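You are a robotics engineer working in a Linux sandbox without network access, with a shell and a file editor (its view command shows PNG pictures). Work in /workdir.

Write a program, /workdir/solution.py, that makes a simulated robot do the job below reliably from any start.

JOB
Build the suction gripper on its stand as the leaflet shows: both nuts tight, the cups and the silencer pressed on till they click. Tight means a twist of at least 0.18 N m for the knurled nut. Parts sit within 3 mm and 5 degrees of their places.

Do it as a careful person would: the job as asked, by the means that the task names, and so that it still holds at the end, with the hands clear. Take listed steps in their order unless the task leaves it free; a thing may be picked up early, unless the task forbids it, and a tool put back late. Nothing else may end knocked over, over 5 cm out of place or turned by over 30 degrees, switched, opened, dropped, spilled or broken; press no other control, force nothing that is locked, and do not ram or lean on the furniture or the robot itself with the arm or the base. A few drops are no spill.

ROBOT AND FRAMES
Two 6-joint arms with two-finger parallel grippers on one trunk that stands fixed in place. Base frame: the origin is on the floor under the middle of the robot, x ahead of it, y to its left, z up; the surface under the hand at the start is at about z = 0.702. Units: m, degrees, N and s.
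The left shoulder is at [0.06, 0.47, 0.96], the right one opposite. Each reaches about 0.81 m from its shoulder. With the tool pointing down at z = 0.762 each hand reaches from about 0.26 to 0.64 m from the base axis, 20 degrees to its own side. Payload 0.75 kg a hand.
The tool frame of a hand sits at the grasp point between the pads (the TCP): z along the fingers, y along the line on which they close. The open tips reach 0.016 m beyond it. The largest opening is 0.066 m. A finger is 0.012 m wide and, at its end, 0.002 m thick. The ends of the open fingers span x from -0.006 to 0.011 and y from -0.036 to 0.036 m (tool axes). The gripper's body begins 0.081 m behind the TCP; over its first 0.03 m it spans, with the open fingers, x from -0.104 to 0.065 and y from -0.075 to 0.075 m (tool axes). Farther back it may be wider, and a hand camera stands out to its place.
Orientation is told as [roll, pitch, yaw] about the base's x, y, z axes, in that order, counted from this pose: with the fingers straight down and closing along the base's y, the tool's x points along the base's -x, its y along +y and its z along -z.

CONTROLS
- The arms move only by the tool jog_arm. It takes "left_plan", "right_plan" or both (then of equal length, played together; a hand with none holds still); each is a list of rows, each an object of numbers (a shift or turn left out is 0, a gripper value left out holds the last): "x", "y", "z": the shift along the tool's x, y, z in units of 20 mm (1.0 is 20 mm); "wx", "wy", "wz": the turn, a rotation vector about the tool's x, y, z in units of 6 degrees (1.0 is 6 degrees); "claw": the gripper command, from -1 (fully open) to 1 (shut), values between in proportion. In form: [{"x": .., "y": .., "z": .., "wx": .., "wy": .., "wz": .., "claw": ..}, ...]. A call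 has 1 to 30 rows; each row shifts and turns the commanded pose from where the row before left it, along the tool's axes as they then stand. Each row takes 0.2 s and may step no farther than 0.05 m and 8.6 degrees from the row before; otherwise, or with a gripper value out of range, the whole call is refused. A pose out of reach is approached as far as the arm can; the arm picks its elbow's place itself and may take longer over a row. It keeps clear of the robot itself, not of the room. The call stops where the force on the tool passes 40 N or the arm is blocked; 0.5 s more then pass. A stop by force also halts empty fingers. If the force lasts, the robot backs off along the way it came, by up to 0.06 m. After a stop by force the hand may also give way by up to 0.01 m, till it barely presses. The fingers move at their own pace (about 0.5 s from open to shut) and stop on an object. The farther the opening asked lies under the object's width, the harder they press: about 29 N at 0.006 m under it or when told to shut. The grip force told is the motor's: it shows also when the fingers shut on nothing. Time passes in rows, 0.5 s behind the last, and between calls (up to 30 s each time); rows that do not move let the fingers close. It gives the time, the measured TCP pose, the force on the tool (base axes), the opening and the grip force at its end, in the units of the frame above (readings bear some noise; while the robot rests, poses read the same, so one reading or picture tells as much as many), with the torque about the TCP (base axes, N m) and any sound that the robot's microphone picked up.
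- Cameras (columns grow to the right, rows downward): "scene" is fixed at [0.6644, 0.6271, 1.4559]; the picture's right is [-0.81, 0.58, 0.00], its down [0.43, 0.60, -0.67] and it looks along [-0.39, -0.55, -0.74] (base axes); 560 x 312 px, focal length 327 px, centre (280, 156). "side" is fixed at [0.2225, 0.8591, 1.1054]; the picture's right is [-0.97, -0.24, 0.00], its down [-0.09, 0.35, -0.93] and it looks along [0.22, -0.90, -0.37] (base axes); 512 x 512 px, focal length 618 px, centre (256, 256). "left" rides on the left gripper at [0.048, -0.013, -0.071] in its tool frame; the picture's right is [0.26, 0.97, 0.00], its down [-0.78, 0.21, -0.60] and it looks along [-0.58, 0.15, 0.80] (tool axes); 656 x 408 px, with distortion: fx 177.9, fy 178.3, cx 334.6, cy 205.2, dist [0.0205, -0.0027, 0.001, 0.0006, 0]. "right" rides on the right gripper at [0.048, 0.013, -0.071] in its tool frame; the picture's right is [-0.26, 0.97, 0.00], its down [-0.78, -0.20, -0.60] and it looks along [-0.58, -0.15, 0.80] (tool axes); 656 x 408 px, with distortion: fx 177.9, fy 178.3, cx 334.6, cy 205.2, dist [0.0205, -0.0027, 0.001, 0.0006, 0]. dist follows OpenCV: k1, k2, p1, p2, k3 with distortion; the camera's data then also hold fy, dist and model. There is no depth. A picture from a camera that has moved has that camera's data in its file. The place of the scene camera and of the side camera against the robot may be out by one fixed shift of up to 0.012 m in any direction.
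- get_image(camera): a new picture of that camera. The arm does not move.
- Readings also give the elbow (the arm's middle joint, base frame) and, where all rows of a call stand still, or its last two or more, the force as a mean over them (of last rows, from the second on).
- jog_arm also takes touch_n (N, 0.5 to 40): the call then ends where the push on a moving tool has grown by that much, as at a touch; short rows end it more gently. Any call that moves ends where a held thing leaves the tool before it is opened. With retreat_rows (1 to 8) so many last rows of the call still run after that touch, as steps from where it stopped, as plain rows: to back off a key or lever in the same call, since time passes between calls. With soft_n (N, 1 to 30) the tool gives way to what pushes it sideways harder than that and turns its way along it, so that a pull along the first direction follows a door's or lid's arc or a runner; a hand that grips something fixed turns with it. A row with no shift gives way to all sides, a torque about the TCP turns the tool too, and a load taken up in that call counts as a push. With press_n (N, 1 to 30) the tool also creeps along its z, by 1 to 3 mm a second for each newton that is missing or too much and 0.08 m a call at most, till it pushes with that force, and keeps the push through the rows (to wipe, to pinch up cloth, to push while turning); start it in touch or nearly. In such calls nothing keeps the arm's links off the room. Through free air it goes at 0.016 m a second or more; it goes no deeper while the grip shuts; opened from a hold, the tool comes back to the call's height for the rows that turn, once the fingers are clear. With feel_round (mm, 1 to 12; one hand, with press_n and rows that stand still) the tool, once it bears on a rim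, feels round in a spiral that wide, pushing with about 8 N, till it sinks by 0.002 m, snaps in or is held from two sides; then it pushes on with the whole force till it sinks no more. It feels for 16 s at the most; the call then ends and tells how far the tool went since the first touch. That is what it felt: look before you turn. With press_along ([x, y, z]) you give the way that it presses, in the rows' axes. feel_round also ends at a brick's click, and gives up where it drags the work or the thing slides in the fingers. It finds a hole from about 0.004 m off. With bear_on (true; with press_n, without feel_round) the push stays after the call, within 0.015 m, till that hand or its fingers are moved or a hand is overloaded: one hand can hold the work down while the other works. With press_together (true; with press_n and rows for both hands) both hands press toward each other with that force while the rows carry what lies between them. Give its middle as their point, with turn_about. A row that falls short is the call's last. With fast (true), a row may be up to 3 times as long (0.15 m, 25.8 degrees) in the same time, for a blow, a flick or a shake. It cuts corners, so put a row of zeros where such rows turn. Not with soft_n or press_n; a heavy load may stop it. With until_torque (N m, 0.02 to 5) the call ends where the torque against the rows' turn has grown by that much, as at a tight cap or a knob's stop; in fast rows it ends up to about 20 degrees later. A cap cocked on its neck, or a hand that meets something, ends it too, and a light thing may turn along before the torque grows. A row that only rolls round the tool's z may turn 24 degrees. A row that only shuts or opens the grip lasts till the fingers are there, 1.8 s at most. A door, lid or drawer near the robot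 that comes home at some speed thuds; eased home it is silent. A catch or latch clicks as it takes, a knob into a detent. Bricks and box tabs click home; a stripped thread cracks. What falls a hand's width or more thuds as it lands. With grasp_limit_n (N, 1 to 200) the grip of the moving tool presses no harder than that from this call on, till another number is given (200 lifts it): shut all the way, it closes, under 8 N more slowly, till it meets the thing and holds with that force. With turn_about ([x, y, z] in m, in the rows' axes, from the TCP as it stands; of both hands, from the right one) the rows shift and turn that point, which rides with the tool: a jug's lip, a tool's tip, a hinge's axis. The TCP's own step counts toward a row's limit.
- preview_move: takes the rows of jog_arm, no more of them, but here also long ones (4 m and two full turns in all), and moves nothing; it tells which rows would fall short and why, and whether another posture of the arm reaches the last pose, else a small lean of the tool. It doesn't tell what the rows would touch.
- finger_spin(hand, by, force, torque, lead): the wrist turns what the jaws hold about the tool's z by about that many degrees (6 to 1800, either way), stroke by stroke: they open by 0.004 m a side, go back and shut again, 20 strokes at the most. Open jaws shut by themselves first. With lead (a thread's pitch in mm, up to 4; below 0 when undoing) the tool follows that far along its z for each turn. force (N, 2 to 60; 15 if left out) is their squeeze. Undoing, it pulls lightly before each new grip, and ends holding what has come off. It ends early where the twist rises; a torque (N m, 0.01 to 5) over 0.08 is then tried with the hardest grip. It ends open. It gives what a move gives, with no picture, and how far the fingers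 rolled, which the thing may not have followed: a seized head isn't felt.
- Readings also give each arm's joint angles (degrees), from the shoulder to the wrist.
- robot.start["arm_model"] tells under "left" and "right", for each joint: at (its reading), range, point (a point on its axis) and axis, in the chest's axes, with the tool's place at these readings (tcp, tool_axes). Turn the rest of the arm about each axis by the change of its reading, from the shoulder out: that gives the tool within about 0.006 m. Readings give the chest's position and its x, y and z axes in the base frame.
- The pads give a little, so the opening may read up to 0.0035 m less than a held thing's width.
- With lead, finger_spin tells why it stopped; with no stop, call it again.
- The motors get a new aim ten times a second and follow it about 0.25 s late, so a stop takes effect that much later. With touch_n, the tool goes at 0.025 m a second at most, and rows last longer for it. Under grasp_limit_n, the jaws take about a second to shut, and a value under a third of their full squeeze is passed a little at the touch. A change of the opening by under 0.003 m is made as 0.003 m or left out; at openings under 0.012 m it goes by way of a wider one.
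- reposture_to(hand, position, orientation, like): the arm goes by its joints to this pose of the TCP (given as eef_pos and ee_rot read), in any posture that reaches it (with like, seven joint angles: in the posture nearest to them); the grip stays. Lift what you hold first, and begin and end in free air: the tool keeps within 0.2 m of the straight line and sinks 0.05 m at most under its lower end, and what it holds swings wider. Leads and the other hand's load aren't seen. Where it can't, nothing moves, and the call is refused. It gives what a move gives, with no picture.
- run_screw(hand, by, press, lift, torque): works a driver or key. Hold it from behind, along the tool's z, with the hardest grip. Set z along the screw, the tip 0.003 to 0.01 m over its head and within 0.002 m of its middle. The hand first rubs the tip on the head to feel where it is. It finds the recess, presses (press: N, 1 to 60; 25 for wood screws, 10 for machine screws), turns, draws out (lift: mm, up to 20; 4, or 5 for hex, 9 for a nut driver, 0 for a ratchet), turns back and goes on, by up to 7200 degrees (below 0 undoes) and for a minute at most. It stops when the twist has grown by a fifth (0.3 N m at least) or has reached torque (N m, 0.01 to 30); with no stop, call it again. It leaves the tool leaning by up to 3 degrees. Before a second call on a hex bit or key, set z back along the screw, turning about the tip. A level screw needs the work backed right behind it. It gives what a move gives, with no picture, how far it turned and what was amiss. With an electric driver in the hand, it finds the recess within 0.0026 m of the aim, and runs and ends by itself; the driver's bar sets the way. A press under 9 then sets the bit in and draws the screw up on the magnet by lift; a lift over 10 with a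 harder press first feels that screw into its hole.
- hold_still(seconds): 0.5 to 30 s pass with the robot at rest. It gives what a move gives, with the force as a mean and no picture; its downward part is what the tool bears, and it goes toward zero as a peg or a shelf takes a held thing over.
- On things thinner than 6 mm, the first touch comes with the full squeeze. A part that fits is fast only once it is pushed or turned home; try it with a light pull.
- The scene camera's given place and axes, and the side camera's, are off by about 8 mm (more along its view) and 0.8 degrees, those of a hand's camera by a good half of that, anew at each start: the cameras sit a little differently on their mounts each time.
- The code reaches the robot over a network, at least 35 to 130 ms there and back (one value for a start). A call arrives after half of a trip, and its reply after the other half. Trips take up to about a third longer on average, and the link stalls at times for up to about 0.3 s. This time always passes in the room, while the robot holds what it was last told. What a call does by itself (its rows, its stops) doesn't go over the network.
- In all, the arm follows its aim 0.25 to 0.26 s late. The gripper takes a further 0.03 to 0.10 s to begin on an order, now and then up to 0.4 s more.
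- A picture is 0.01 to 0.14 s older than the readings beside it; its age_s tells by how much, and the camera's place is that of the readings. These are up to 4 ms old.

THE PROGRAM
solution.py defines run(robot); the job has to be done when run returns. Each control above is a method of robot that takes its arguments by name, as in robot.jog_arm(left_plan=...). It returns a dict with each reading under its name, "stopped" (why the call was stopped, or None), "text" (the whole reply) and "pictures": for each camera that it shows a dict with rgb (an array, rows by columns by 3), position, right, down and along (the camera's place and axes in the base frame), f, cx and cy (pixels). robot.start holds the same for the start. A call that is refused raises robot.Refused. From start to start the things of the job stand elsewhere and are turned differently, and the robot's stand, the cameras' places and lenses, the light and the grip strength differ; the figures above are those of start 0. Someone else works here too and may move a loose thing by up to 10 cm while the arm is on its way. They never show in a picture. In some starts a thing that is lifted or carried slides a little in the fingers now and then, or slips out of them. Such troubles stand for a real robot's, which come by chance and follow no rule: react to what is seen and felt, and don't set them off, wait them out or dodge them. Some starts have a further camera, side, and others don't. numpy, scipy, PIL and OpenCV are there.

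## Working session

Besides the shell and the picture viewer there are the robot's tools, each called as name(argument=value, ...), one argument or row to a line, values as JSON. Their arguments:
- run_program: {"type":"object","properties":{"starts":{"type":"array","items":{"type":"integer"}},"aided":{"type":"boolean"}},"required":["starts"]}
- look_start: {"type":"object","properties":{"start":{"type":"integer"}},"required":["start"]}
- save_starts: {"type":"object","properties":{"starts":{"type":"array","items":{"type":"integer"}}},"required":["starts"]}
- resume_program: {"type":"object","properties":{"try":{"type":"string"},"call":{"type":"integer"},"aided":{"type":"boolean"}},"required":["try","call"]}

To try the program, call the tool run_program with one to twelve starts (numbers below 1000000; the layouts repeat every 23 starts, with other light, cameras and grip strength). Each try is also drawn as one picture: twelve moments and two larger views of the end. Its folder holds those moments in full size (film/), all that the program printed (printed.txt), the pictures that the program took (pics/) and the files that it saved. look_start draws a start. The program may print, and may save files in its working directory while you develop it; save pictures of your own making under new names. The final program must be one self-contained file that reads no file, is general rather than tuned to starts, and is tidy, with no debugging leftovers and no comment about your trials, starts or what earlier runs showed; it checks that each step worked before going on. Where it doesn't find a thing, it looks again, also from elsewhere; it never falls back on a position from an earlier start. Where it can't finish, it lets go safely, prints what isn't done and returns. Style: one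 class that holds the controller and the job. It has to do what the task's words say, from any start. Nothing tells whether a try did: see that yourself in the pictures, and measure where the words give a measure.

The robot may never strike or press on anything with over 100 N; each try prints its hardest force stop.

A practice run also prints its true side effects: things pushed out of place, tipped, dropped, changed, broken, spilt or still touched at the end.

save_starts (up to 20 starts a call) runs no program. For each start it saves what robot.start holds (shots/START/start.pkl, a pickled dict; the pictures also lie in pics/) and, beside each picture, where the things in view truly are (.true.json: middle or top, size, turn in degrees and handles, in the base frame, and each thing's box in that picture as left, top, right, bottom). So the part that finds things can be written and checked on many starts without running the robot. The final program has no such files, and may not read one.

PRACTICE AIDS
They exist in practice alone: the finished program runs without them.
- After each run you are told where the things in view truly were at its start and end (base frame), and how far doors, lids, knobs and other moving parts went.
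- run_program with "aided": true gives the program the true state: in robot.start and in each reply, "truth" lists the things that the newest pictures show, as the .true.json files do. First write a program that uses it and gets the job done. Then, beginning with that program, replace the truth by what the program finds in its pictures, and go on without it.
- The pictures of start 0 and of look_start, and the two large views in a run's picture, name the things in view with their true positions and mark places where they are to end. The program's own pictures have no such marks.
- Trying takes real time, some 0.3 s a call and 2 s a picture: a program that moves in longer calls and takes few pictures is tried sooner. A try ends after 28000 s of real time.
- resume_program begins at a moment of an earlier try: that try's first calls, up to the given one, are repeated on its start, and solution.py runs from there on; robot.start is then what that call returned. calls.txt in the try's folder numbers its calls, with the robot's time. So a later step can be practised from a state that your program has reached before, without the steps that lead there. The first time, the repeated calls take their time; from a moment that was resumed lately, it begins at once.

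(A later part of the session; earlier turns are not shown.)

View /workdir/v/a.png

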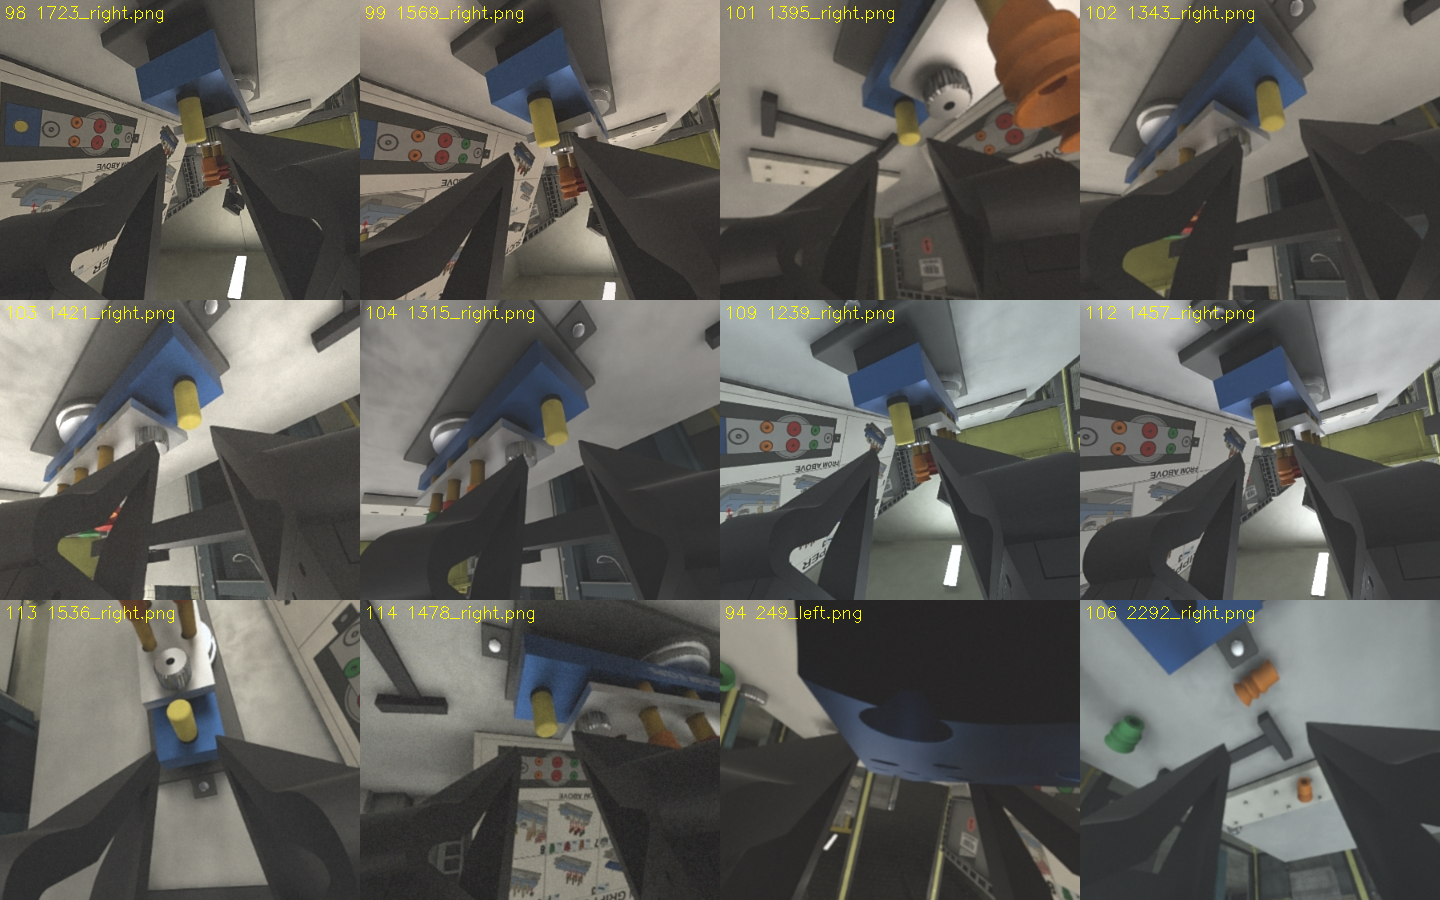

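View /workdir/runs/025_start101/film.png

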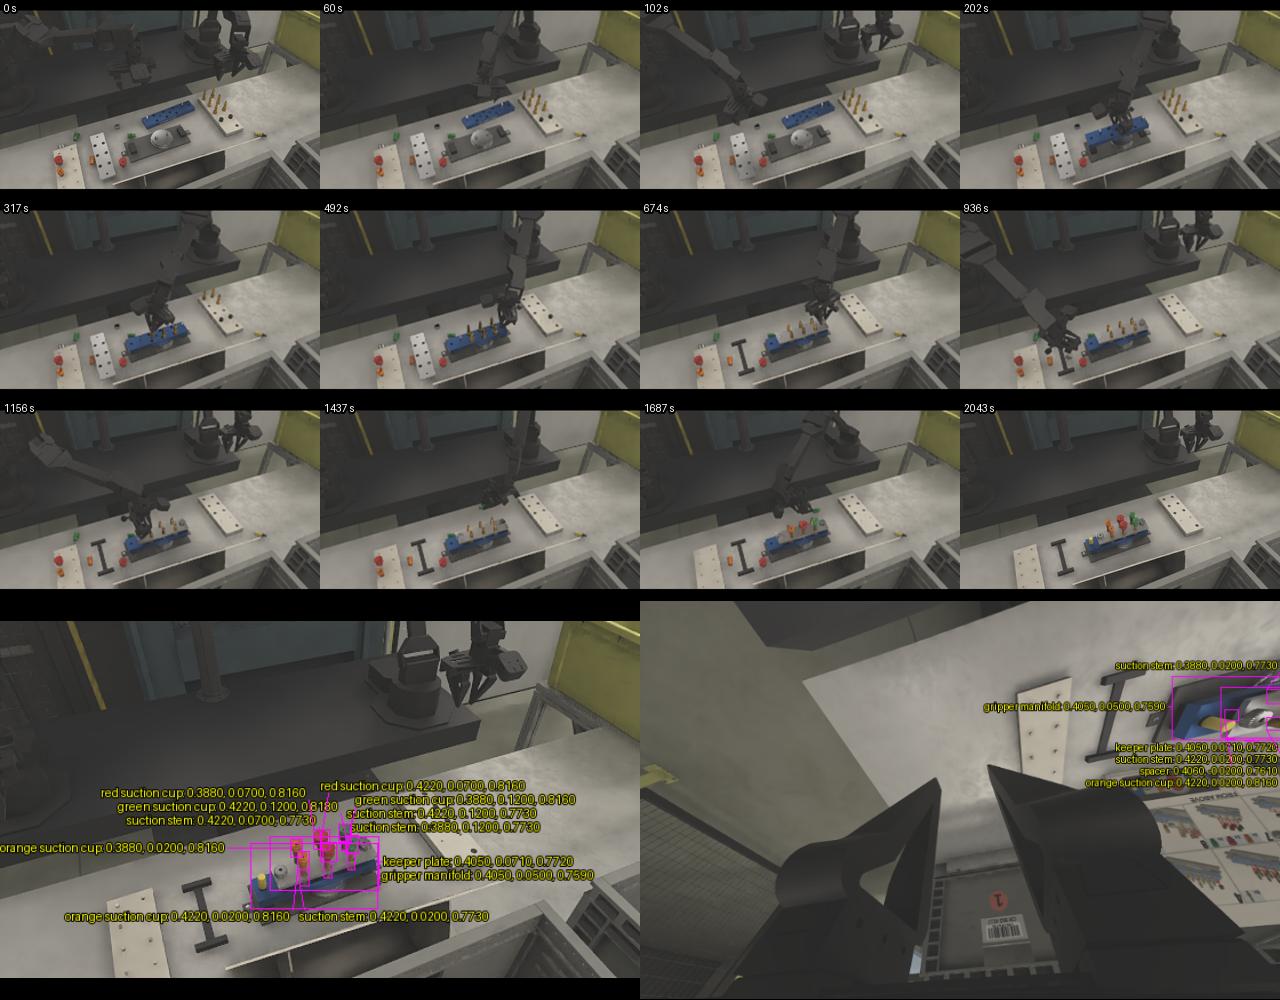

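```bash
cd /workdir; ls; cmp solution.py /tmp/final025.py && echo same; wc -l solution.py src/*.py; nproc
```

```text
base.py
calib.py
dev.py
devrun.py
e1.py
e10.py
e11.py
e12.py
e13.py
e14.py
e15.py
e2.py
e3.py
e4.py
e5.py
e6.py
e7.py
e8.py
e9.py
ed.py
fake.py
fing.pkl
ident.py
lg.sh
lint.py
loc.pkl
mk.sh
nutstat.py
pics
pics.py
plan.py
plan2.py
replay.py
rerun.py
runs
shots
show.py
solution.py
src
stands.pkl
start0
stock.py
t1.py
t10.py
t11.py
t12.py
t13.py
t14.py
t15.py
t16.py
t17.py
t18.py
t19.py
t2.py
t20.py
t21.py
t22.py
t23.py
t24.py
t25.py
t26.py
t3.py
t4.py
t5.py
t6.py
t7.py
t8.py
t9.py
up.py
v
vdev.py
why.py
win.py
x_common.py
same
  2064 solution.py
    92 src/a_geom.py
   134 src/b_shapes.py
    83 src/c_models.py
   191 src/d_vision.py
   160 src/d_zfind.py
    77 src/e_arm.py
   153 src/e_zroom.py
   265 src/f_control.py
    56 src/g_move.py
   239 src/h_find.py
   112 src/i_plan.py
   143 src/j_handle.py
   268 src/k_mount.py
   117 src/l_job.py
     4 src/z_run.py
  4158 total
2
```

```bash
cd /workdir; cat src/k_mount.py src/l_job.py
```

```text
    # ------------------------------------------------------------ fitting

    def gap(self, arm, seat):
        """The shift and turn by which the held part is off its seat."""
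        return difference(self.where(arm.held), self.seat_pose(seat))

    def over(self, arm, seat, height, aside=(0, 0)):
        """The tool pose that holds the part so high over its seat."""
        return shifted(self.seat_pose(seat), (*aside, height)) @ inverse(arm.held.T)

    def levers(self, arm):
        """Joint steps for the held part's foot: sideways by the wrist, which does not stick; down; and to push down."""
        J = jacobian(arm.shoulder, arm.q + arm.offset, self.where(arm.held)[:3, 3])
        weights = 1 / np.array([0.3 * MM, 0.3 * MM, 1, 2 * DEG, 2 * DEG, (0.4 if arm.held.kind in PLATES else 5) * DEG])
        wrist = np.r_[np.zeros((3, 2)), (np.linalg.pinv(J[:, 3:] * weights[:, None]) * weights)[:, :2]]
        down, lift = -np.linalg.solve(J, np.eye(6)[2]), J[2] @ wrist
        return Record(side=wrist + np.outer(down, lift), down=down, push=-J[2] / STIFFNESS, rising=unit(lift + 1e-6))

    def lower(self, arm, seat, height, aside=(0, 0)):
        """Lowers the held part to a height over its seat and a little more, checking by the readings."""
        q = self.correction(arm, self.over(arm, seat, height - 1.5 * MM, aside), self.where(arm.held)[:3, 3])
        self.follow(arm, [q], 0.005, free=False)
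        for _ in range(3):
            above = self.gap(arm, seat)[2] - height
            if above < 0.6 * MM:
                break
            self.nudge(arm, self.levers(arm).down * min(above + 1.5 * MM, 4 * MM))

    def rub(self, arm, seat, reach):
        """Sets the held part on its mate and, pressing lightly, sweeps it to and fro till past the middle."""
        slow = self.levers(arm).rising
        self.lower(arm, seat, seat.entry, -slow * reach)
        lever, start, fast = self.levers(arm), self.gap(arm, seat), slow[::-1] * (1, -1)
        print('   landed', start * SC - np.eye(6)[2] * seat.entry * 1e3, 'slow', slow, self.reply[arm.name + '_wrist_force'])  #DEV
        if start[2] > seat.entry - 2.5 * MM:
            begin = start[:2] @ slow
            along = np.arange(min(begin, -0.7 * reach), reach, max(0.25 * MM, (reach - begin) / 28))
            across = (reach + 0.5 * MM) * np.sin(np.arange(len(along)) * np.pi / 2)
            places = np.outer(along, slow) + np.outer(across, fast) - start[:2]
            depths = np.linspace(0.5, 2, len(along)) * MM
            self.jog(arm, arm.command + places @ lever.side.T + np.outer(depths, lever.down))

    def sink(self, arm, depth):
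        """Takes the side load off the held part and aims it so much lower."""
        step = self.levers(arm).down * depth
        aim = arm.q + arm.sag + np.sign(step) * DEAD_BAND * (0, 1, 1, 0, 0, 0) + step
        return self.nudge(arm, aim - arm.command)

    def enter(self, arm, seat):
        """Brings the held part over its seat and feels it in."""
        clear = seat.entry + (0.019 if seat.kind == 'keeper' else 0.008)
        self.travel(arm, self.over(arm, seat, clear + 0.015), 0.02)
        self.see_held(arm)
        for attempt in range(6):
            self.settle(arm, self.over(arm, seat, clear), 3 * MM, 0.008)
            if seat.kind in CUPS and not self.squashed(arm):
                self.grip(arm, 0, grasp_limit_n=200)
            self.see_held(arm)
            print('   hover', self.gap(arm, seat) * SC, 'w %.1f' % (arm.width * 1e3))  #DEV
            self.rub(arm, seat, (2.0 + 0.4 * attempt) * MM)
            print('   RUB', seat.kind, attempt, self.gap(arm, seat) * SC - np.eye(6)[2] * seat.entry * 1e3, self.reply[arm.name + '_wrist_force'])  #DEV
            self.sink(arm, 6 * MM)
            for _ in range(3):
                self.look(arm)
                gap = self.gap(arm, seat)
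                print('   pushed', self.gap(arm, seat) * SC - np.eye(6)[2] * seat.entry * 1e3, self.reply[arm.name + '_wrist_force'], self.sounds())  #DEV
                if self.snapped or (gap[2] < seat.inside and norm(gap[:2]) < 3.5 * MM):
                    return
                if seat.entry - gap[2] < 1.2 * MM or norm(gap[:2]) > 3.5 * MM:
                    break
                lever = self.levers(arm)
                self.nudge(arm, lever.down * 3 * MM - lever.side @ gap[:2])
            self.ease(arm)
            self.rise(arm, clear - gap[2], 0.006)
        raise RuntimeError('a part did not go in')

    def pushing(self, arm, force):
        """The joint commands at which the held part is pushed down with a force."""
        give = self.levers(arm).push * force
        return np.minimum(arm.q + arm.sag + give + np.clip(give, -DEAD_BAND, DEAD_BAND), HIGHEST)

    def withstands_pull(self, arm):
        height = self.tool(arm)[2, 3]
        self.nudge(arm, self.pushing(arm, -6.5) - arm.command)
        print('   pull', (self.tool(arm)[2, 3] - height) * 1e3, self.reply[arm.name + '_wrist_force'], self.sounds())  #DEV
        return self.tool(arm)[2, 3] - height < 3 * MM

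    def press(self, arm, seat):
        """Pushes the held part home, rocking it and pushing harder till it clicks or is found to be fast."""
        rocking = np.array([(np.cos(turn), np.sin(turn)) for turn in np.arange(7) * np.pi / 3] + [(0, 0)])
        for pushes in (((14, 1), (16, 2), (19, 3)), ((14, 2), (19, 2), (23, 3.5))):
            self.lower(arm, seat, 3 * MM)
            for force, radius in pushes:
                gap, side, rest = self.gap(arm, seat), self.levers(arm).side, arm.q + arm.sag
                if self.snapped or norm(gap[:2]) > 5 * MM or gap[2] < -4 * MM:
                    break
                aim = self.pushing(arm, force) - side @ gap[:2]
                self.jog(arm, [*steps_between(arm.shoulder, arm.command, aim, 0.005),
                               *(aim + rocking @ side.T * radius * MM),
                               *steps_between(arm.shoulder, aim, rest, 0.012)])
                print('   press', force, radius, self.gap(arm, seat) * SC, self.reply[arm.name + '_wrist_force'], self.sounds())  #DEV
            if not self.snapped:
                self.look(arm)
                self.snapped = self.gap(arm, seat)[2] < 3 * MM and self.withstands_pull(arm)
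            if self.snapped:
                return
        self.rise(arm, seat.entry + 0.01, 0.005)
        raise RuntimeError('a part did not click')

    def start_thread(self, arm, seat):
        """Starts the held nut on its thread; upside down it slides on down the stud, and is lifted off again."""
        nut = arm.held
        self.sink(arm, 4 * MM)
        self.look(arm)
        print('   THREAD', nut.sided, self.gap(arm, seat) * SC, self.reply[arm.name + '_wrist_force'])  #DEV
        if self.gap(arm, seat)[2] < (1.2 if nut.sided else 2.8) * MM:
            self.ease(arm)
            self.rise(arm, 0.025, 0.006)
            nut.T, nut.sided = nut.T @ flip('nut'), True
            raise RuntimeError('a nut was upside down')
        self.orbit(arm, shifted(self.seat_pose(seat), UP * (THREAD - 1.5 * MM)), inverse(nut.T), 0, -45 * DEG)
        seat.proud = THREAD

    def mount(self, arm, seat):
        """Takes the held part home once it has entered, lets go and checks that it sits there."""
        if seat.kind == 'nut':
            self.start_thread(arm, seat)
        elif seat.kind in (*CUPS, 'silencer'):
            self.press(arm, seat)
        else:
            for _ in range(2):
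                self.lower(arm, seat, 0)
                self.look(arm)
                print('   home', self.gap(arm, seat) * SC, self.reply[arm.name + '_wrist_force'], self.sounds())  #DEV
                if self.gap(arm, seat)[2] < 2.5 * MM:
                    break
        self.ease(arm)
        thing = self.let_go(arm)
        pose = shifted(self.seat_pose(seat), UP * seat.proud)
        if self.inspect(arm, thing, pose) or self.snapped:
            return self.build_in(thing, seat)
        if seat.kind == 'nut' and self.inspect(arm, thing, self.seat_pose(seat)):
            thing.T, thing.sided, thing.sure = self.seat_pose(seat) @ flip('nut'), True, True
            raise RuntimeError('a nut slid down its stud, so it is upside down')
        raise RuntimeError('a part does not sit at its place')

    def build_in(self, thing, seat):
        thing.seat, seat.thing, seat.done, seat.spun = seat, thing, seat.kind != 'nut', 0.0
        pose = self.stand.T @ seat.offset if thing is self.manifold else self.where(thing)
        self.reset(thing, pose, flat(0.7, 0.5, 0.5), self.stand)

    def offset_seen(self, views, thing, pose, leave=2.5):
        """How far views show a part off a pose that it should have, or None where they do not show it."""
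        found = fit_views(views, thing.shape, pose, spread(np.array([0.4, 0.4, leave]), 1), self.bodies(thing))
        print('  CHECK', thing.kind, 'q %.2f' % found.quality, difference(found.T, pose) * SC)  #DEV
        return found.T[:3, 3] - pose[:3, 3] if found.quality > 0.3 else None

    def inspect(self, arm, thing, pose):
        """Whether pictures show a part at a pose; if they show it near that, it is noted there."""
        views = [self.look(arm)]
        for attempt in range(3):
            if attempt:
                centre = apply(pose, thing.shape.centre)
                views += self.glance(centre, 0.06, [UP, *[unit(view.T[:3, 3] - centre) for view in views]], [arm])
            offset = self.offset_seen(views[-2:], thing, pose)
            if offset is not None and norm(offset * (1, 1, 0.5 if thing.kind == 'nut' else 1)) < 2.5 * MM:
                return True
            if offset is not None:
                self.reset(thing, shifted(pose, offset), spread(2.5, 3))
        return False

    # ------------------------------------------------------------ screwing

    def window(self, arm, seat, grasp):
        """The turns about a nut, clockwise in steps of 15 degrees, through which a grasp can go in one stroke."""
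        pose = self.seat_pose(seat)
        costs = self.grasp_costs(arm, 'nut', pose[None], [grasp], self.obstacles(seat.thing), 1)[0, 0]
        q, runs = self.joints(arm, pose @ SYMMETRIES['nut'] @ grasp.T), [[]]
        for first in range(24):
            run = []
            for k in range(first, first - 14, -1):
                if costs[k] > 9 or (run and np.abs(q[k] - q[k + 1]).max() > JERK):
                    break
                run.append(k)
                runs.append(list(run))
        merits = [4 * np.log(len(run) - 1) - 0.5 * costs[run].max() - 0.6 * grasp.cost if len(run) > 2 else -np.inf
                  for run in runs]
        return Record(arm=arm, grasp=grasp, turns=np.array(runs[np.argmax(merits)]) * 15 * DEG, merit=max(merits))

    def orbit(self, arm, pose, grasp, first, last, sink=0.0, **options):
        """Takes the tool round a nut's axis from one turn to another, sinking so far on the way."""
        shares = np.linspace(0, 1, int(abs(last - first) / (7.6 * DEG)) + 2)[1:]
        poses = pose @ frame(spin(2, first + (last - first) * shares), np.outer(shares, -UP * sink)) @ grasp
        return self.jog(arm, self.commands(arm, self.joints(arm, poses), 0.03, 8.4 * DEG)[0], **options)

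    def stroke(self, way, seat, angle, **options):
        """Grips a nut afresh and turns it, in the middle of the window; tells whether the twist stopped the hand."""
        arm, nut, angle = way.arm, seat.thing, min(angle, np.ptp(way.turns))
        first = way.turns.mean() + angle / 2
        if way.now is None:
            self.grip(arm, arm.ajar)
            self.travel(arm, self.where(nut) @ frame(spin(2, first)) @ way.grasp.T @ frame(None, (0, 0, -0.03)))
            self.look(arm)
        elif abs(first - way.now) > 3 * DEG:
            self.orbit(arm, self.where(nut), way.grasp.T, way.now, first)
        if way.unseen > 2 * np.pi:
            offset, way.unseen = self.offset_seen([self.look(arm)], nut, self.where(nut), 1.5), 0.0
            seat.proud = max(seat.proud + (0 if offset is None else offset[2] / 2), 0)
        pose = self.where(nut)
        self.settle(arm, pose @ frame(spin(2, first)) @ way.grasp.T, 1.6 * MM, 0.006)
        self.grip(arm, 0, grasp_limit_n=200)
        width = arm.width  #DEV
        if abs(arm.width - way.grasp.width) > 4 * MM:
            raise RuntimeError('the fingers missed a nut')
        start, sink = self.tool(arm), min(PITCH * angle / np.pi, seat.proud)
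        stopped = not self.orbit(arm, pose, way.grasp.T, first, first - angle, sink, **options)
        turned = np.mod(-rotvec(self.tool(arm)[:3, :3] @ start[:3, :3].T)[2] + 0.5, 2 * np.pi) - 0.5
        print('   stroke %.0f/%.0f h %.1f w %.1f %.1f' % (turned / DEG, angle / DEG, seat.proud * 1e3, width * 1e3, arm.width * 1e3), options, (self.tool(arm) - pose @ frame(spin(2, first - turned)) @ way.grasp.T)[:3, 3] * 1e3, self.reply[arm.name + '_moment'][2], (self.reply['stopped'] or '')[8:48], true_nut(self, seat), self.sounds()[bool(stopped):])  #DEV
        slid_off = arm.width < way.grasp.width - 6 * MM
        way.now, way.unseen = None if slid_off else first - turned, way.unseen + turned
        seat.proud = max(seat.proud - PITCH * turned / (2 * np.pi), 0)
        seat.spun = 0.0 if stopped else seat.spun + turned * (not slid_off)
        if slid_off:
            self.rise(arm, 0.025)
        else:
            self.grip(arm, arm.ajar)
        return stopped

    def tighten(self, way, seat):
        """Turns a nut till the fingers slip on it; tells whether it then withstands more than the twist asked for."""
        for _ in range(5):
            self.stroke(way, seat, SHORT_STROKE)
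        tight = self.stroke(way, seat, SHORT_STROKE, until_torque=TIGHT)
        self.stroke(way, seat, SHORT_STROKE)
        return tight

    def give_up_nut(self, seat, T):
        """Takes a seat's nut to be a loose one again."""
        nut, seat.thing = seat.thing, None
        nut.T, nut.seat, nut.sure = T, None, False

    def screw(self, seat):
        """Runs a nut down its stud in long strokes, and tightens it."""
        way = max((self.window(arm, seat, grasp) for arm in self.arms for grasp in TURNING_GRASPS),
                  key=lambda way: way.merit - 0.3 * way.arm.parked)
        if len(way.turns) < 3:
            raise RuntimeError('there is no room to turn a nut')
        arm, nut, way.now, way.unseen, stalls = way.arm, seat.thing, None, 0.0, 0
        if nut.failures >= 1 and not self.inspect(arm, nut, self.where(nut)):
            self.give_up_nut(seat, self.where(nut))
            raise RuntimeError('a nut is not on its stud')
        print('   window', arm.name, np.ptp(way.turns) / DEG, way.grasp.cost, self.reply[arm.name + '_grip_force'])  #DEV
        arm.ajar = way.grasp.width + 14 * MM
        for _ in range(MOST_STROKES):
            if self.stroke(way, seat, 2 * np.pi, until_torque=SEATED):
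                stalls += 1
                seat.done = seat.proud < 2 * MM and self.tighten(way, seat)
            if seat.done or stalls == 5 or seat.spun > MOST_SPIN:
                break
        self.line(arm, self.tool(arm) @ frame(None, (0, 0, -0.045)), 0.012, free=False)
        if not seat.done and seat.spun > MOST_SPIN:
            self.give_up_nut(seat, self.where(nut) @ flip('nut'))
            nut.sided = True
            raise RuntimeError('a nut spins without taking its thread')
        if not seat.done:
            raise RuntimeError('a nut did not get tight')
        seat.proud = 0.0

    # ------------------------------------------------------------ the job

    def small_parts(self):
        return [thing for thing in self.of(*GRASPS) if thing.kind not in PLATES and not thing.lost]

    def set_aside(self, thing):
        seat = next(seat for seat in self.seats if seat.kind == thing.kind and seat.thing is None)
        return self.carry(thing, seat, aside=True)

    def meets(self, thing, rooms):
        return clearance(thing.T[None], part_points(thing.shape, np.eye(4)), rooms, floor=0)[0] < 0

    def in_the_way(self, seat):
        """The loose parts that lie on a plate that is to be lifted, or that the manifold would hit or shut in."""
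        rooms = [(room_over(plate.shape), plate.T) for plate in self.of(seat.kind)
                 if plate.kind in PLATES and not plate.lost]
        blockers = [thing for thing in self.small_parts() if self.meets(thing, rooms)]
        for thing in self.small_parts() if seat.kind == 'manifold' else ():
            stack = [(STACK, self.stand.T)]
            if clearance(thing.T[None], np.zeros((1, 4)), stack, 0.2, floor=0)[0] < 0.2:
                gone = self.of('manifold') if thing.kind in ('stem', 'spacer') else self.of(*PLATES)
                now, later = (min(self.take_costs(arm, thing, bodies, 1).min() for arm in self.arms)
                              for bodies in (self.obstacles(thing), self.obstacles(thing, *gone) + stack))
                if self.meets(thing, stack) or later > min(np.clip(12, now, now + 3), 60):
                    blockers.append(thing)
        return sorted(blockers, key=lambda thing: -self.middle(thing)[2])

    def hindrances(self, thing):
        """The loose parts that lie so near a part that they may keep the fingers off it."""
        rim = part_points(thing.shape, np.eye(4))
        gaps = [(clearance(self.where(thing)[None], rim, [(other.shape, other.T)], 0.06, floor=0)[0], other)
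                for other in self.small_parts() if other is not thing and other.holder is None]
        return [other for gap, other in sorted(gaps, key=lambda pair: pair[0]) if gap < 0.05]

    def advance(self, seat):
        """Does the next thing that brings a part to a seat."""
        if seat.thing:
            self.current = seat.thing
            return self.screw(seat)
        for arm in self.arms:
            if arm.held:
                fit_for_seat = arm.held.kind == seat.kind and arm.held.unseen < 2
                return self.carry(arm.held, seat) if fit_for_seat else self.set_aside(arm.held)
        if any(self.set_aside(thing) for thing in self.in_the_way(seat)):
            return
        parts = sorted(self.of(seat.kind), key=lambda thing: thing.lost)
        parts = [thing for thing in parts if self.meets(thing, [(STACK, self.stand.T)])] or parts
        if parts[0].lost:
            return self.seek(parts[0])
        parts = [thing for thing in parts if not thing.lost]
        if len(parts) > 1:
            parts.sort(key=lambda thing: self.route(thing, seat, direct=True) + thing.failures)
        for self.current in parts:
            if self.carry(self.current, seat):
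                return
        if not any(self.set_aside(other) for thing in parts for other in self.hindrances(thing)):
            raise RuntimeError('no grasp was found')

    def back_off(self):
        """After a setback: frees the fingers unless they carry a part, and lifts the hand."""
        for arm in self.arms:
            with suppress(*self.setbacks):
                if not arm.parked and arm.held is None:
                    self.grip(arm, max(arm.width, arm.ajar))
                    self.line(arm, self.tool(arm) @ frame(None, (0, 0, -0.02)), 0.012, free=False)
                if not arm.parked:
                    self.rise(arm, float(np.clip(TABLE + 0.14 - self.tool(arm)[2, 3], 0.01, 0.05)))

    def fill(self, seat):
        """Goes on, through a limited number of legs and setbacks, till a seat has its part."""
        for _ in range(MOST_TRIES):
            if self.reply['time_s'] > self.deadline:
                raise RuntimeError(f'the time ran out ({self.trouble})')
            try:
                self.current = None
                self.advance(seat)
            except self.setbacks as trouble:
                print('  SETBACK', trouble, self.sounds(), '' if type(trouble) is RuntimeError else traceback.format_exc())  #DEV
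                print(f'Setback ({seat.kind}): {trouble}')
                self.trouble = trouble
                if self.current:
                    self.current.failures += 1
                self.back_off()
            if seat.done:
                return
        raise RuntimeError(f'too many tries ({self.trouble})')

    def survey(self):
        views = self.take_bearings() + self.sweep()
        self.review(views, [])
        self.take_stock([view for view in views if view.T[2, 3] < TABLE + 0.33], list(SHAPES))
        self.floor = TABLE + 0.025

    def withdraw(self):
        """Puts down what the hands still hold and takes them clear of the work."""
        for arm in self.arms:
            for _ in range(3):
                try:
                    if arm.held:
                        arm.held.unseen += 1
                        self.set_aside(arm.held)
                    self.park(arm)
                    break
                except self.setbacks:
                    self.back_off()

    def build(self):
        """Does the leaflet's steps in their order, and says what is left if one cannot be done."""
        try:
            self.survey()
            for seat in self.seats:
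                self.fill(seat)
            print('The gripper is built.')
        except self.setbacks as trouble:
            print(f'Stopped: {trouble}. Not done:', ', '.join(seat.kind for seat in self.seats if not seat.done))
        self.withdraw()
```

```bash
cd /workdir; ls runs | tail -14; for d in runs/025*; do echo $d $(stat -c %y $d/printed.txt | cut -c12-19) $(tail -1 $d/calls.txt | cut -c1-60) $(ls $d/pics | wc -l); done; cat src/g_move.py; sed -n 1,140p src/f_control.py
```

```text
024_start88
024_start89
025_start101
025_start102
025_start103
025_start104
025_start106
025_start109
025_start112
025_start113
025_start114
025_start94
025_start98
025_start99
runs/025_start101 04:48:29 1332 2042.7 s jog_arm 662
runs/025_start102 04:42:59 1282 1988.7 s jog_arm 612
runs/025_start103 04:46:11 1359 2068.2 s jog_arm 634
runs/025_start104 04:41:42 1254 1865.2 s jog_arm 620
runs/025_start106 05:10:10 2221 3749.9 s jog_arm 1654
runs/025_start109 04:42:09 1179 1919.0 s jog_arm 548
runs/025_start112 04:48:58 1391 2160.2 s jog_arm 680
runs/025_start113 04:54:14 1470 2336.2 s jog_arm 724
runs/025_start114 04:51:09 1415 2120.3 s jog_arm 618
runs/025_start94 04:00:00 257 435.8 s jog_arm 144
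runs/025_start98 04:57:49 1657 2503.6 s jog_arm 712
runs/025_start99 04:49:21 1503 2190.8 s jog_arm 676

    def load(self, arm):
        """The points of a hand and of what it holds."""
        held = [part_points(arm.held.shape, arm.held.T)] if arm.held else []
        return np.vstack([hand_points(arm.width), *held])

    def park(self, arm):
        if not arm.parked:
            self.swing(arm, pointing((0.28, arm.side * 0.45, 0.98)))
            arm.parked = True

    def travel(self, arm, goal, pace=0.03):
        """Parks the other arm and takes this one's tool to a pose."""
        self.park(self.arms[arm is self.arms[0]])
        arm.parked = False
        self.swing(arm, goal, pace)

    def swing(self, arm, goal, pace=0.03):
        """Goes to a pose by the joints, lifting the arm at the shoulder as far as the way needs it."""
        ends = np.array([arm.q, self.joints(arm, goal)])
        bodies, points, best = self.obstacles(arm.held), self.load(arm), None
        for lifts in sorted(product((0, 3, 6, 10, 15, 22), repeat=2), key=sum):
            stops = np.array([ends[0], *(ends - np.outer(np.radians(lifts), np.eye(6)[1])), ends[1]])
            counts = np.abs(np.diff(stops, axis=0)) @ (1, 1, 0.7, 0.4, 0.4, 0.2) / (2 * DEG)
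            path = np.vstack([np.linspace(a, b, int(n) + 2) for a, b, n in zip(stops, stops[1:], counts)])
            poses = linkage(arm.shoulder, path + arm.offset + arm.play).T
            gaps, places = clearance(poses, points, bodies, floor=self.floor), poses[:, :3, 3]
            wanted = np.minimum.reduce([gaps[k] - MM + 0.2 * norm(places - places[k]) for k in (0, -1)])
            short = (np.minimum(wanted, 0.018) - gaps).max()
            if best is None or short < best[0] - MM / 2:
                best = short, stops
            if short <= 0:
                break
        if best[0] > 0: print('    SHORT path %.0f' % (best[0] * 1e3))  #DEV
        self.follow(arm, [q for q, before in zip(best[1][1:], best[1]) if np.abs(q - before).max() > 0], pace)

    def settle(self, arm, goal, within=1.2 * MM, pace=0.012):
        """Moves the tool straight to a pose and corrects what the soft joints leave; gives in where it is held back."""
        sag = arm.sag
        for _ in range(5):
            miss = difference(goal, self.tool(arm))
            if norm(miss[:3]) < within and norm(miss[3:]) < 2 * DEG:
                return
            self.line(arm, goal, pace)
            if norm(np.multiply(self.reply[arm.name + '_wrist_force'], (1, 1, 1.6))) > MOST_FRICTION:
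                print('    HELD BACK', difference(goal, self.tool(arm)) * SC, self.reply[arm.name + '_wrist_force'])  #DEV
                arm.sag = sag
                return self.ease(arm)
        if norm(difference(goal, self.tool(arm))[:3]) > within + MM: print('    UNSETTLED', difference(goal, self.tool(arm)) * SC, self.reply[arm.name + '_wrist_force'], arm.sag / DEG)  #DEV

    def ease(self, arm):
        """Takes the push off a hand."""
        self.nudge(arm, arm.q + arm.sag - arm.command, 0.008)

    def rise(self, arm, height, pace=0.012):
        return self.line(arm, shifted(self.tool(arm), UP * height), pace, free=False)


class GripperBuilder:
    """Tracks both arms and all parts from the hand cameras, and builds the gripper."""

    def __init__(self, robot):
        self.robot, self.cov, self.rng, self.floor = robot, np.zeros((0, 0)), np.random.default_rng(0), TABLE + 0.08
        self.arms = [self.make_arm(name, side) for name, side in (('left', 1), ('right', -1))]
        self.seats = [Record(kind=kind, offset=frame(None, np.array(place) * MM), thing=None, proud=0.0, done=False,
                             spun=0.0, entry=entry * MM, inside=(entry - {'nut': 2.2, 'keeper': 6}.get(kind, 4.5)) * MM)
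                      for kind, place, entry in STEPS]
        self.things = [Record(kind=kind, shape=SHAPES[kind], T=np.eye(4), holder=None, seat=None, lost=True,
                              sure=False, sided=True, failures=0, slots=self.allot(spread(5, 5)))
                       for kind in (*FIXTURES, *(seat.kind for seat in self.seats))]
        self.stand, self.leaflet, self.manifold = (self.of(kind)[0] for kind in ('stand', 'leaflet', 'manifold'))
        self.current, self.trouble, self.snapped = None, None, False
        self.setbacks = RuntimeError, ValueError, IndexError, cv2.error, robot.Refused
        self.deadline = robot.start['time_s'] + MOST_SECONDS
        self.read(robot.start)
        for arm in self.arms:
            arm.command = arm.q.copy()
            arm.nominal = arm.mount = inverse(arm.reading) @ camera_pose(robot.start['pictures'][arm.name])

    # ------------------------------------------------------------ what is known, and how well

    def allot(self, cov):
        """Gives six new places in the joint covariance of arms, cameras and things."""
        slots = len(self.cov) + np.arange(6)
        self.cov = np.pad(self.cov, (0, 6))
        self.cov[np.ix_(slots, slots)] = cov
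        return slots

    def make_arm(self, name, side):
        start = self.robot.start
        return Record(name=name, side=side, held=None, q=None, claw=-1.0, ajar=WIDEST, parked=False,
                      offset=np.zeros(6), play=np.zeros(6), sag=np.zeros(6),
                      shoulder=np.add(start['chest position'], start['arm_model'][name]['point'][1]),
                      offset_slots=self.allot(np.diag(np.radians([1.2, 0.6, 0.6, 2.5, 2.0, 3.5]) ** 2)),
                      play_slots=self.allot(PLAY), mount_slots=self.allot(spread(4, 0.4)))

    def read(self, reply):
        self.reply = reply
        self.hear(reply)
        for arm in self.arms:
            roll, pitch, yaw = np.radians(reply[arm.name + '_ee_rot'])
            R = spin(2, yaw) @ spin(1, pitch) @ spin(0, roll) @ DOWNWARD
            arm.width = reply[arm.name + '_grip_width']
            self.note(arm, frame(R, reply[arm.name + '_eef_pos']))

    def hear(self, reply):
        self.snapped |= any(line.startswith('heard') and ('snap' in line or 'click' in line)
                            for line in reply['text'].split('\n'))
        return reply

    def note(self, arm, reading):
        """Takes in a reading of a tool's pose; the farther the arm went, the less its play is known."""
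        q = joint_angles(arm.shoulder, reading)
        keep = 1.0 if arm.q is None else np.exp(-norm(q - arm.q) / (40 * DEG))
        arm.q, arm.reading, arm.play = q, reading, arm.play * keep
        self.cov[arm.play_slots] *= keep
        self.cov[:, arm.play_slots] *= keep
        self.cov[np.ix_(arm.play_slots, arm.play_slots)] += PLAY * (1 - keep ** 2)

    def tool(self, arm):
        """Where the tool truly is."""
        return linkage(arm.shoulder, arm.q + arm.offset + arm.play).T

    def joints(self, arm, T):
        """The joint readings at which the tool is truly at a pose."""
        return joint_angles(arm.shoulder, T) - arm.offset - arm.play

    def of(self, *kinds):
        """The things of some kinds that are not yet built in."""
        return [thing for thing in self.things if thing.kind in kinds and thing.seat is None]

    def seat_pose(self, seat):
        if seat.kind != 'manifold' and self.manifold.seat:
            return self.manifold.T @ seat.offset
        return self.stand.T @ self.seats[0].offset @ (np.eye(4) if seat.kind == 'manifold' else seat.offset)

    def where(self, thing):
        if thing.seat and thing is not self.manifold:
            return shifted(self.seat_pose(thing.seat), UP * thing.seat.proud)
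        return thing.T if thing.holder is None else self.tool(thing.holder) @ thing.T

    def squashed(self, arm):
        return arm.held.kind in CUPS and arm.width < arm.held.grasp.width - 4 * MM

    def drawn(self, thing):
        """A thing's pose, with the squash that a cup gets between the fingers."""
        if thing.holder is None or not self.squashed(thing.holder):
            return self.where(thing)
        squash = thing.holder.width / (thing.grasp.width - 1.7 * MM)
        return self.tool(thing.holder) @ np.diag([1, squash, 1, 1]) @ thing.T

    def middle(self, thing):
        return apply(self.where(thing), thing.shape.centre)

    def bodies(self, *but):
        return [(t.shape, self.where(t)) for t in self.things if not t.lost and all(t is not b for b in but)]

    def obstacles(self, *but):
        return self.bodies(*but) + [(SHAPES['robot'], np.eye(4))]

    def doubt(self, thing, cov):
        self.cov[np.ix_(thing.slots, thing.slots)] += cov

    def reset(self, thing, T, cov, parent=None):
        """Starts a thing's estimate afresh, tied to that of a parent if it sits on one."""
        thing.T, thing.lost = T, False
        self.cov[thing.slots] = self.cov[:, thing.slots] = 0
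        if parent is not None:
            carry = lever(np.eye(3), self.middle(thing) - self.middle(parent))
            self.cov[thing.slots] = carry @ self.cov[parent.slots]
            self.cov[:, thing.slots] = self.cov[:, parent.slots] @ carry.T
        self.doubt(thing, cov)

    def sensitivity(self, arm, thing, centre):
        """How each error moves a thing (or with None, the fingers) against an arm's camera."""
        H, tool = np.zeros((6, len(self.cov))), self.tool(arm)
        H[:, arm.mount_slots] = -lever(tool[:3, :3], centre - apply(tool, arm.mount[:3, 3]))
        if thing is not None:
            axes = np.eye(3) if thing.holder is None else self.tool(thing.holder)[:3, :3]
            H[:, thing.slots] = lever(axes, np.zeros(3))
            for carrier, sign in ((arm, -1), (thing.holder, 1)):
                if carrier is not None:
                    J = sign * jacobian(carrier.shoulder, carrier.q + carrier.offset, centre)
                    H[:, carrier.offset_slots] += J
                    H[:, carrier.play_slots] += J
        return H

    def absorb(self, H, prior, found):
        """Spreads what a fit has found over everything that is estimated."""
        gain = self.cov @ H.T @ np.linalg.inv(prior)
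        self.cov -= gain @ (prior - found.cov) @ gain.T
        self.cov = (self.cov + self.cov.T) / 2
        change = gain @ found.step
        for arm in self.arms:
            arm.offset += change[arm.offset_slots]
            arm.play += change[arm.play_slots]
```

```bash
cd /workdir; cat src/j_handle.py; d=$(ls -d runs/025*94*); cat $d/printed.txt | head -30; tail -60 $d/calls.txt | cut -c1-260
```

```text
    # ------------------------------------------------------------ taking and putting down

    def opening(self, T, width, thing):
        """The widest of a few openings at which the fingers have room round a part."""
        openings = np.minimum(width + np.array([16, 12, 8]) * MM, WIDEST)
        gaps = np.array([clearance(T[None], hand_points(opening), self.obstacles(thing))[0] for opening in openings])
        return openings[np.argmax(gaps >= min(3 * MM, gaps.max() - 0.3 * MM))]

    def confirm(self, arm, thing):
        """Checks in a new picture that a loose part is where it is thought to be."""
        view = self.look(arm)
        self.doubt(thing, flat(1, 0.5, 1) if thing.kind in PLATES else spread(1, 2))
        return self.track(view, thing)

    def take(self, leg):
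        """Grasps a part."""
        arm, thing, grasp = leg.arm, leg.thing, leg.grasp
        thing.origin = thing.T = thing.T @ leg.start

        def at(back):
            T = raised(thing.shape, thing.T, TABLE - 2 * MM) @ grasp.T
            return twist(np.r_[0, 0, 0, UP * leg.skew], apply(T, grasp.pinch)) @ T @ frame(None, (0, 0, -back))

        arm.ajar = self.opening(at(0), grasp.width + 6 * MM * bool(leg.skew), thing)
        self.grip(arm, arm.ajar)
        self.travel(arm, at(0.045))
        seen = self.confirm(arm, thing)
        if seen:
            self.settle(arm, at(0.026), 3 * MM)
            seen = self.confirm(arm, thing) or self.confirm(arm, thing)
        if not seen:
            thing.sure = False
            raise RuntimeError('a part is not where it was')
        self.settle(arm, at(0.024), 2.5 * MM)
        self.settle(arm, at(0), pace=0.006)
        miss = inverse(self.tool(arm)) @ at(0)
        self.grip(arm, 0, grasp_limit_n=CUP_GRIP if thing.kind in CUPS else 200)
        self.jog(arm, [arm.command] * 2)
        print('  shut', thing.kind, 'miss', difference(miss, np.eye(4)) * SC, 'w %.1f' % (arm.width * 1e3), self.reply[arm.name + '_grip_force'])  #DEV
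        thing.sure = False
        if not (0.4 * grasp.width if thing.kind in CUPS else grasp.width - 4.5 * MM) < arm.width < grasp.width + 2 * MM:
            raise RuntimeError('a grasp missed')
        slip = np.r_[apply(miss, grasp.pinch) - grasp.pinch, rotvec(miss[:3, :3])] * (1, 0, 1, 0, 1, 0)
        arm.held, thing.holder, thing.grasp, thing.unseen = thing, arm, grasp, 0
        self.reset(thing, twist(slip, grasp.pinch) @ inverse(grasp.T),
                   spread(np.array([1, 0.25, 1]), np.array([0.7, 3, 0.7])))

    def lift(self, arm):
        self.rise(arm, 0.024, 0.006)
        self.rise(arm, 0.026)
        self.see_held(arm)

    def see_held(self, arm):
        """Finds in a new picture how the part sits in the fingers; a setback if that has changed much."""
        thing, before = arm.held, arm.held.T
        view = self.look(arm)
        view = view if view.held else self.look(arm)
        for angle in np.radians([20, -20, 40, -40, 60, -60, 85, -85]):
            if not view.held:
                thing.T = twist(np.eye(6)[4] * angle, thing.grasp.pinch) @ before
                view.held = self.track(view, thing)
        if not view.held:
            thing.T, thing.unseen = before, thing.unseen + 1
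            raise RuntimeError('the part in the hand is not seen as it should be')
        shift = norm(apply(thing.T, thing.shape.centre) - apply(before, thing.shape.centre))
        if shift > 6 * MM or thing.T[:3, 2] @ before[:3, 2] < 0.985:
            raise RuntimeError('a part has moved in the fingers')

    def let_go(self, arm):
        """Opens the fingers a little and draws them back."""
        thing = self.drop(arm)
        self.grip(arm, self.opening(self.tool(arm), thing.grasp.width, thing))
        self.line(arm, self.tool(arm) @ frame(None, (0, 0, -0.045)), 0.012, free=False)
        return thing

    def put_down(self, arm, goal):
        thing = arm.held
        self.travel(arm, shifted(goal, UP * 0.04) @ inverse(thing.T), 0.02)
        if not thing.unseen:
            self.see_held(arm)
        self.line(arm, shifted(goal, UP * 0.008) @ inverse(thing.T), 0.012)
        self.look(arm)
        self.line(arm, shifted(goal, -UP * 0.0015) @ inverse(thing.T), 0.003, free=False)
        print('  put', thing.kind, difference(self.where(thing), goal) * SC)  #DEV
        if self.where(thing)[2, 3] - goal[2, 3] > 7 * MM and thing.kind in PLATES and thing.failures < 3:
            self.rise(arm, 0.03)
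            raise RuntimeError('something lies where a plate was to be put down')
        self.let_go(arm)
        thing.failures += 0.2
        thing.sure = self.confirm(arm, thing) and (thing.kind in PLATES or thing.T[2, 2] > 0.99)

    def entered(self, thing, seat):
        """How high a loose part stands over a seat if it is found on its way in there, or else None."""
        turned = inverse(self.seat_pose(seat)) @ thing.T
        off = apply(turned, thing.shape.centre) - thing.shape.centre
        square = max(np.trace(turned[:3, :3] @ turn[:3, :3]) for turn in SYMMETRIES[thing.kind]) > 2.95
        deep = off[2] < seat.inside + 4 * MM * (thing.kind == 'nut')
        return off[2] if square and deep and norm(off[:2]) < 4 * MM else None

    def either_way_up(self, nut, seat, aside, leg):
        """Takes a nut's top, while that is not known, to be the face that gives the cheaper route."""
        T, nut.T = nut.T, nut.T @ flip('nut')
        other = self.route(nut, seat, aside)
        if other.cost < leg.cost:
            return other
        nut.T = T
        return leg

    def carry(self, thing, seat, aside=False):
        """Takes a part one leg nearer to a seat, or with aside out of the way; tells whether there was a way."""
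        self.snapped = False
        if not thing.sure and thing.holder is None:
            self.seek(thing)
        height = None if aside or thing.holder else self.entered(thing, seat)
        if height is not None and thing.kind == 'nut':
            seat.proud = float(np.clip(height, 0, THREAD))
            self.build_in(thing, seat)
            return True
        if height is not None:
            thing.T = shifted(self.seat_pose(seat), UP * height)
        leg = self.route(thing, seat, aside)
        if not thing.sided and thing.holder is None:
            leg = self.either_way_up(thing, seat, aside, leg)
        if np.isinf(leg.cost):
            return False
        if thing.holder is None:
            self.take(leg)
            if height is not None:
                thing.T = thing.T @ inverse(leg.start)
                self.mount(leg.arm, seat)
                return True
            self.lift(leg.arm)
            leg = self.route(thing, seat, aside)
            if np.isinf(leg.cost):
                raise RuntimeError('there is no place for the part as it is held')
        thing.T = thing.T @ inverse(leg.turn)
        if leg.goal is None:
            self.enter(leg.arm, seat)
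            self.mount(leg.arm, seat)
        else:
            self.put_down(leg.arm, leg.goal)
        return True
Setback (manifold): a part did not go in
Setback (manifold): the arm was stopped on its way
Setback (manifold): the arm was stopped on its way
Setback (manifold): the arm was stopped on its way
Setback (manifold): the arm was stopped on its way
Setback (manifold): the arm was stopped on its way
Setback (manifold): the arm was stopped on its way
Setback (manifold): the arm was stopped on its way
Setback (manifold): the arm was stopped on its way
Setback (manifold): the arm was stopped on its way
Setback (manifold): the arm was stopped on its way
Setback (manifold): the arm was stopped on its way
Setback (manifold): the arm was stopped on its way
Setback (manifold): the arm was stopped on its way
Setback (manifold): the arm was stopped on its way
Setback (manifold): the arm was stopped on its way
Setback (manifold): the arm was stopped on its way
Setback (manifold): the arm was stopped on its way
Stopped: too many tries (the arm was stopped on its way). Not done: manifold, stem, stem, stem, stem, stem, stem, spacer, spacer, keeper, nut, nut, green, red, orange, green, red, orange, silencer
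198 340.2 s jog_arm
199 341.2 s jog_arm
200 342.1 s jog_arm
201 343.1 s jog_arm
202 346.5 s jog_arm
203 348.6 s jog_arm
204 348.7 s get_image
205 349.7 s jog_arm
206 350.6 s jog_arm
207 351.6 s jog_arm
208 352.4 s jog_arm
209 352.4 s get_image
210 353.6 s jog_arm
211 357.6 s jog_arm
212 358.6 s jog_arm
213 358.6 s get_image
214 359.6 s jog_arm
215 360.4 s jog_arm
216 361.1 s jog_arm
217 362.9 s jog_arm
218 364.4 s jog_arm
219 364.5 s get_image
220 365.2 s jog_arm
221 366.9 s jog_arm
222 368.9 s jog_arm
223 370.6 s jog_arm
224 372.7 s jog_arm
225 374.4 s jog_arm
226 376.4 s jog_arm
227 378.1 s jog_arm
228 380.1 s jog_arm
229 381.8 s jog_arm
230 383.9 s jog_arm
231 385.6 s jog_arm
232 387.7 s jog_arm
233 389.4 s jog_arm
234 391.4 s jog_arm
235 393.0 s jog_arm
236 395.1 s jog_arm
237 396.8 s jog_arm
238 398.9 s jog_arm
239 400.6 s jog_arm
240 402.4 s jog_arm
241 404.1 s jog_arm
242 406.2 s jog_arm
243 407.9 s jog_arm
244 410.0 s jog_arm
245 411.7 s jog_arm
246 413.8 s jog_arm
247 415.4 s jog_arm
248 417.5 s jog_arm
249 419.2 s jog_arm
250 421.1 s jog_arm
251 422.8 s jog_arm
252 425.5 s jog_arm
253 427.2 s jog_arm
254 429.8 s jog_arm
255 431.5 s jog_arm
256 434.1 s jog_arm
257 435.8 s jog_arm
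```

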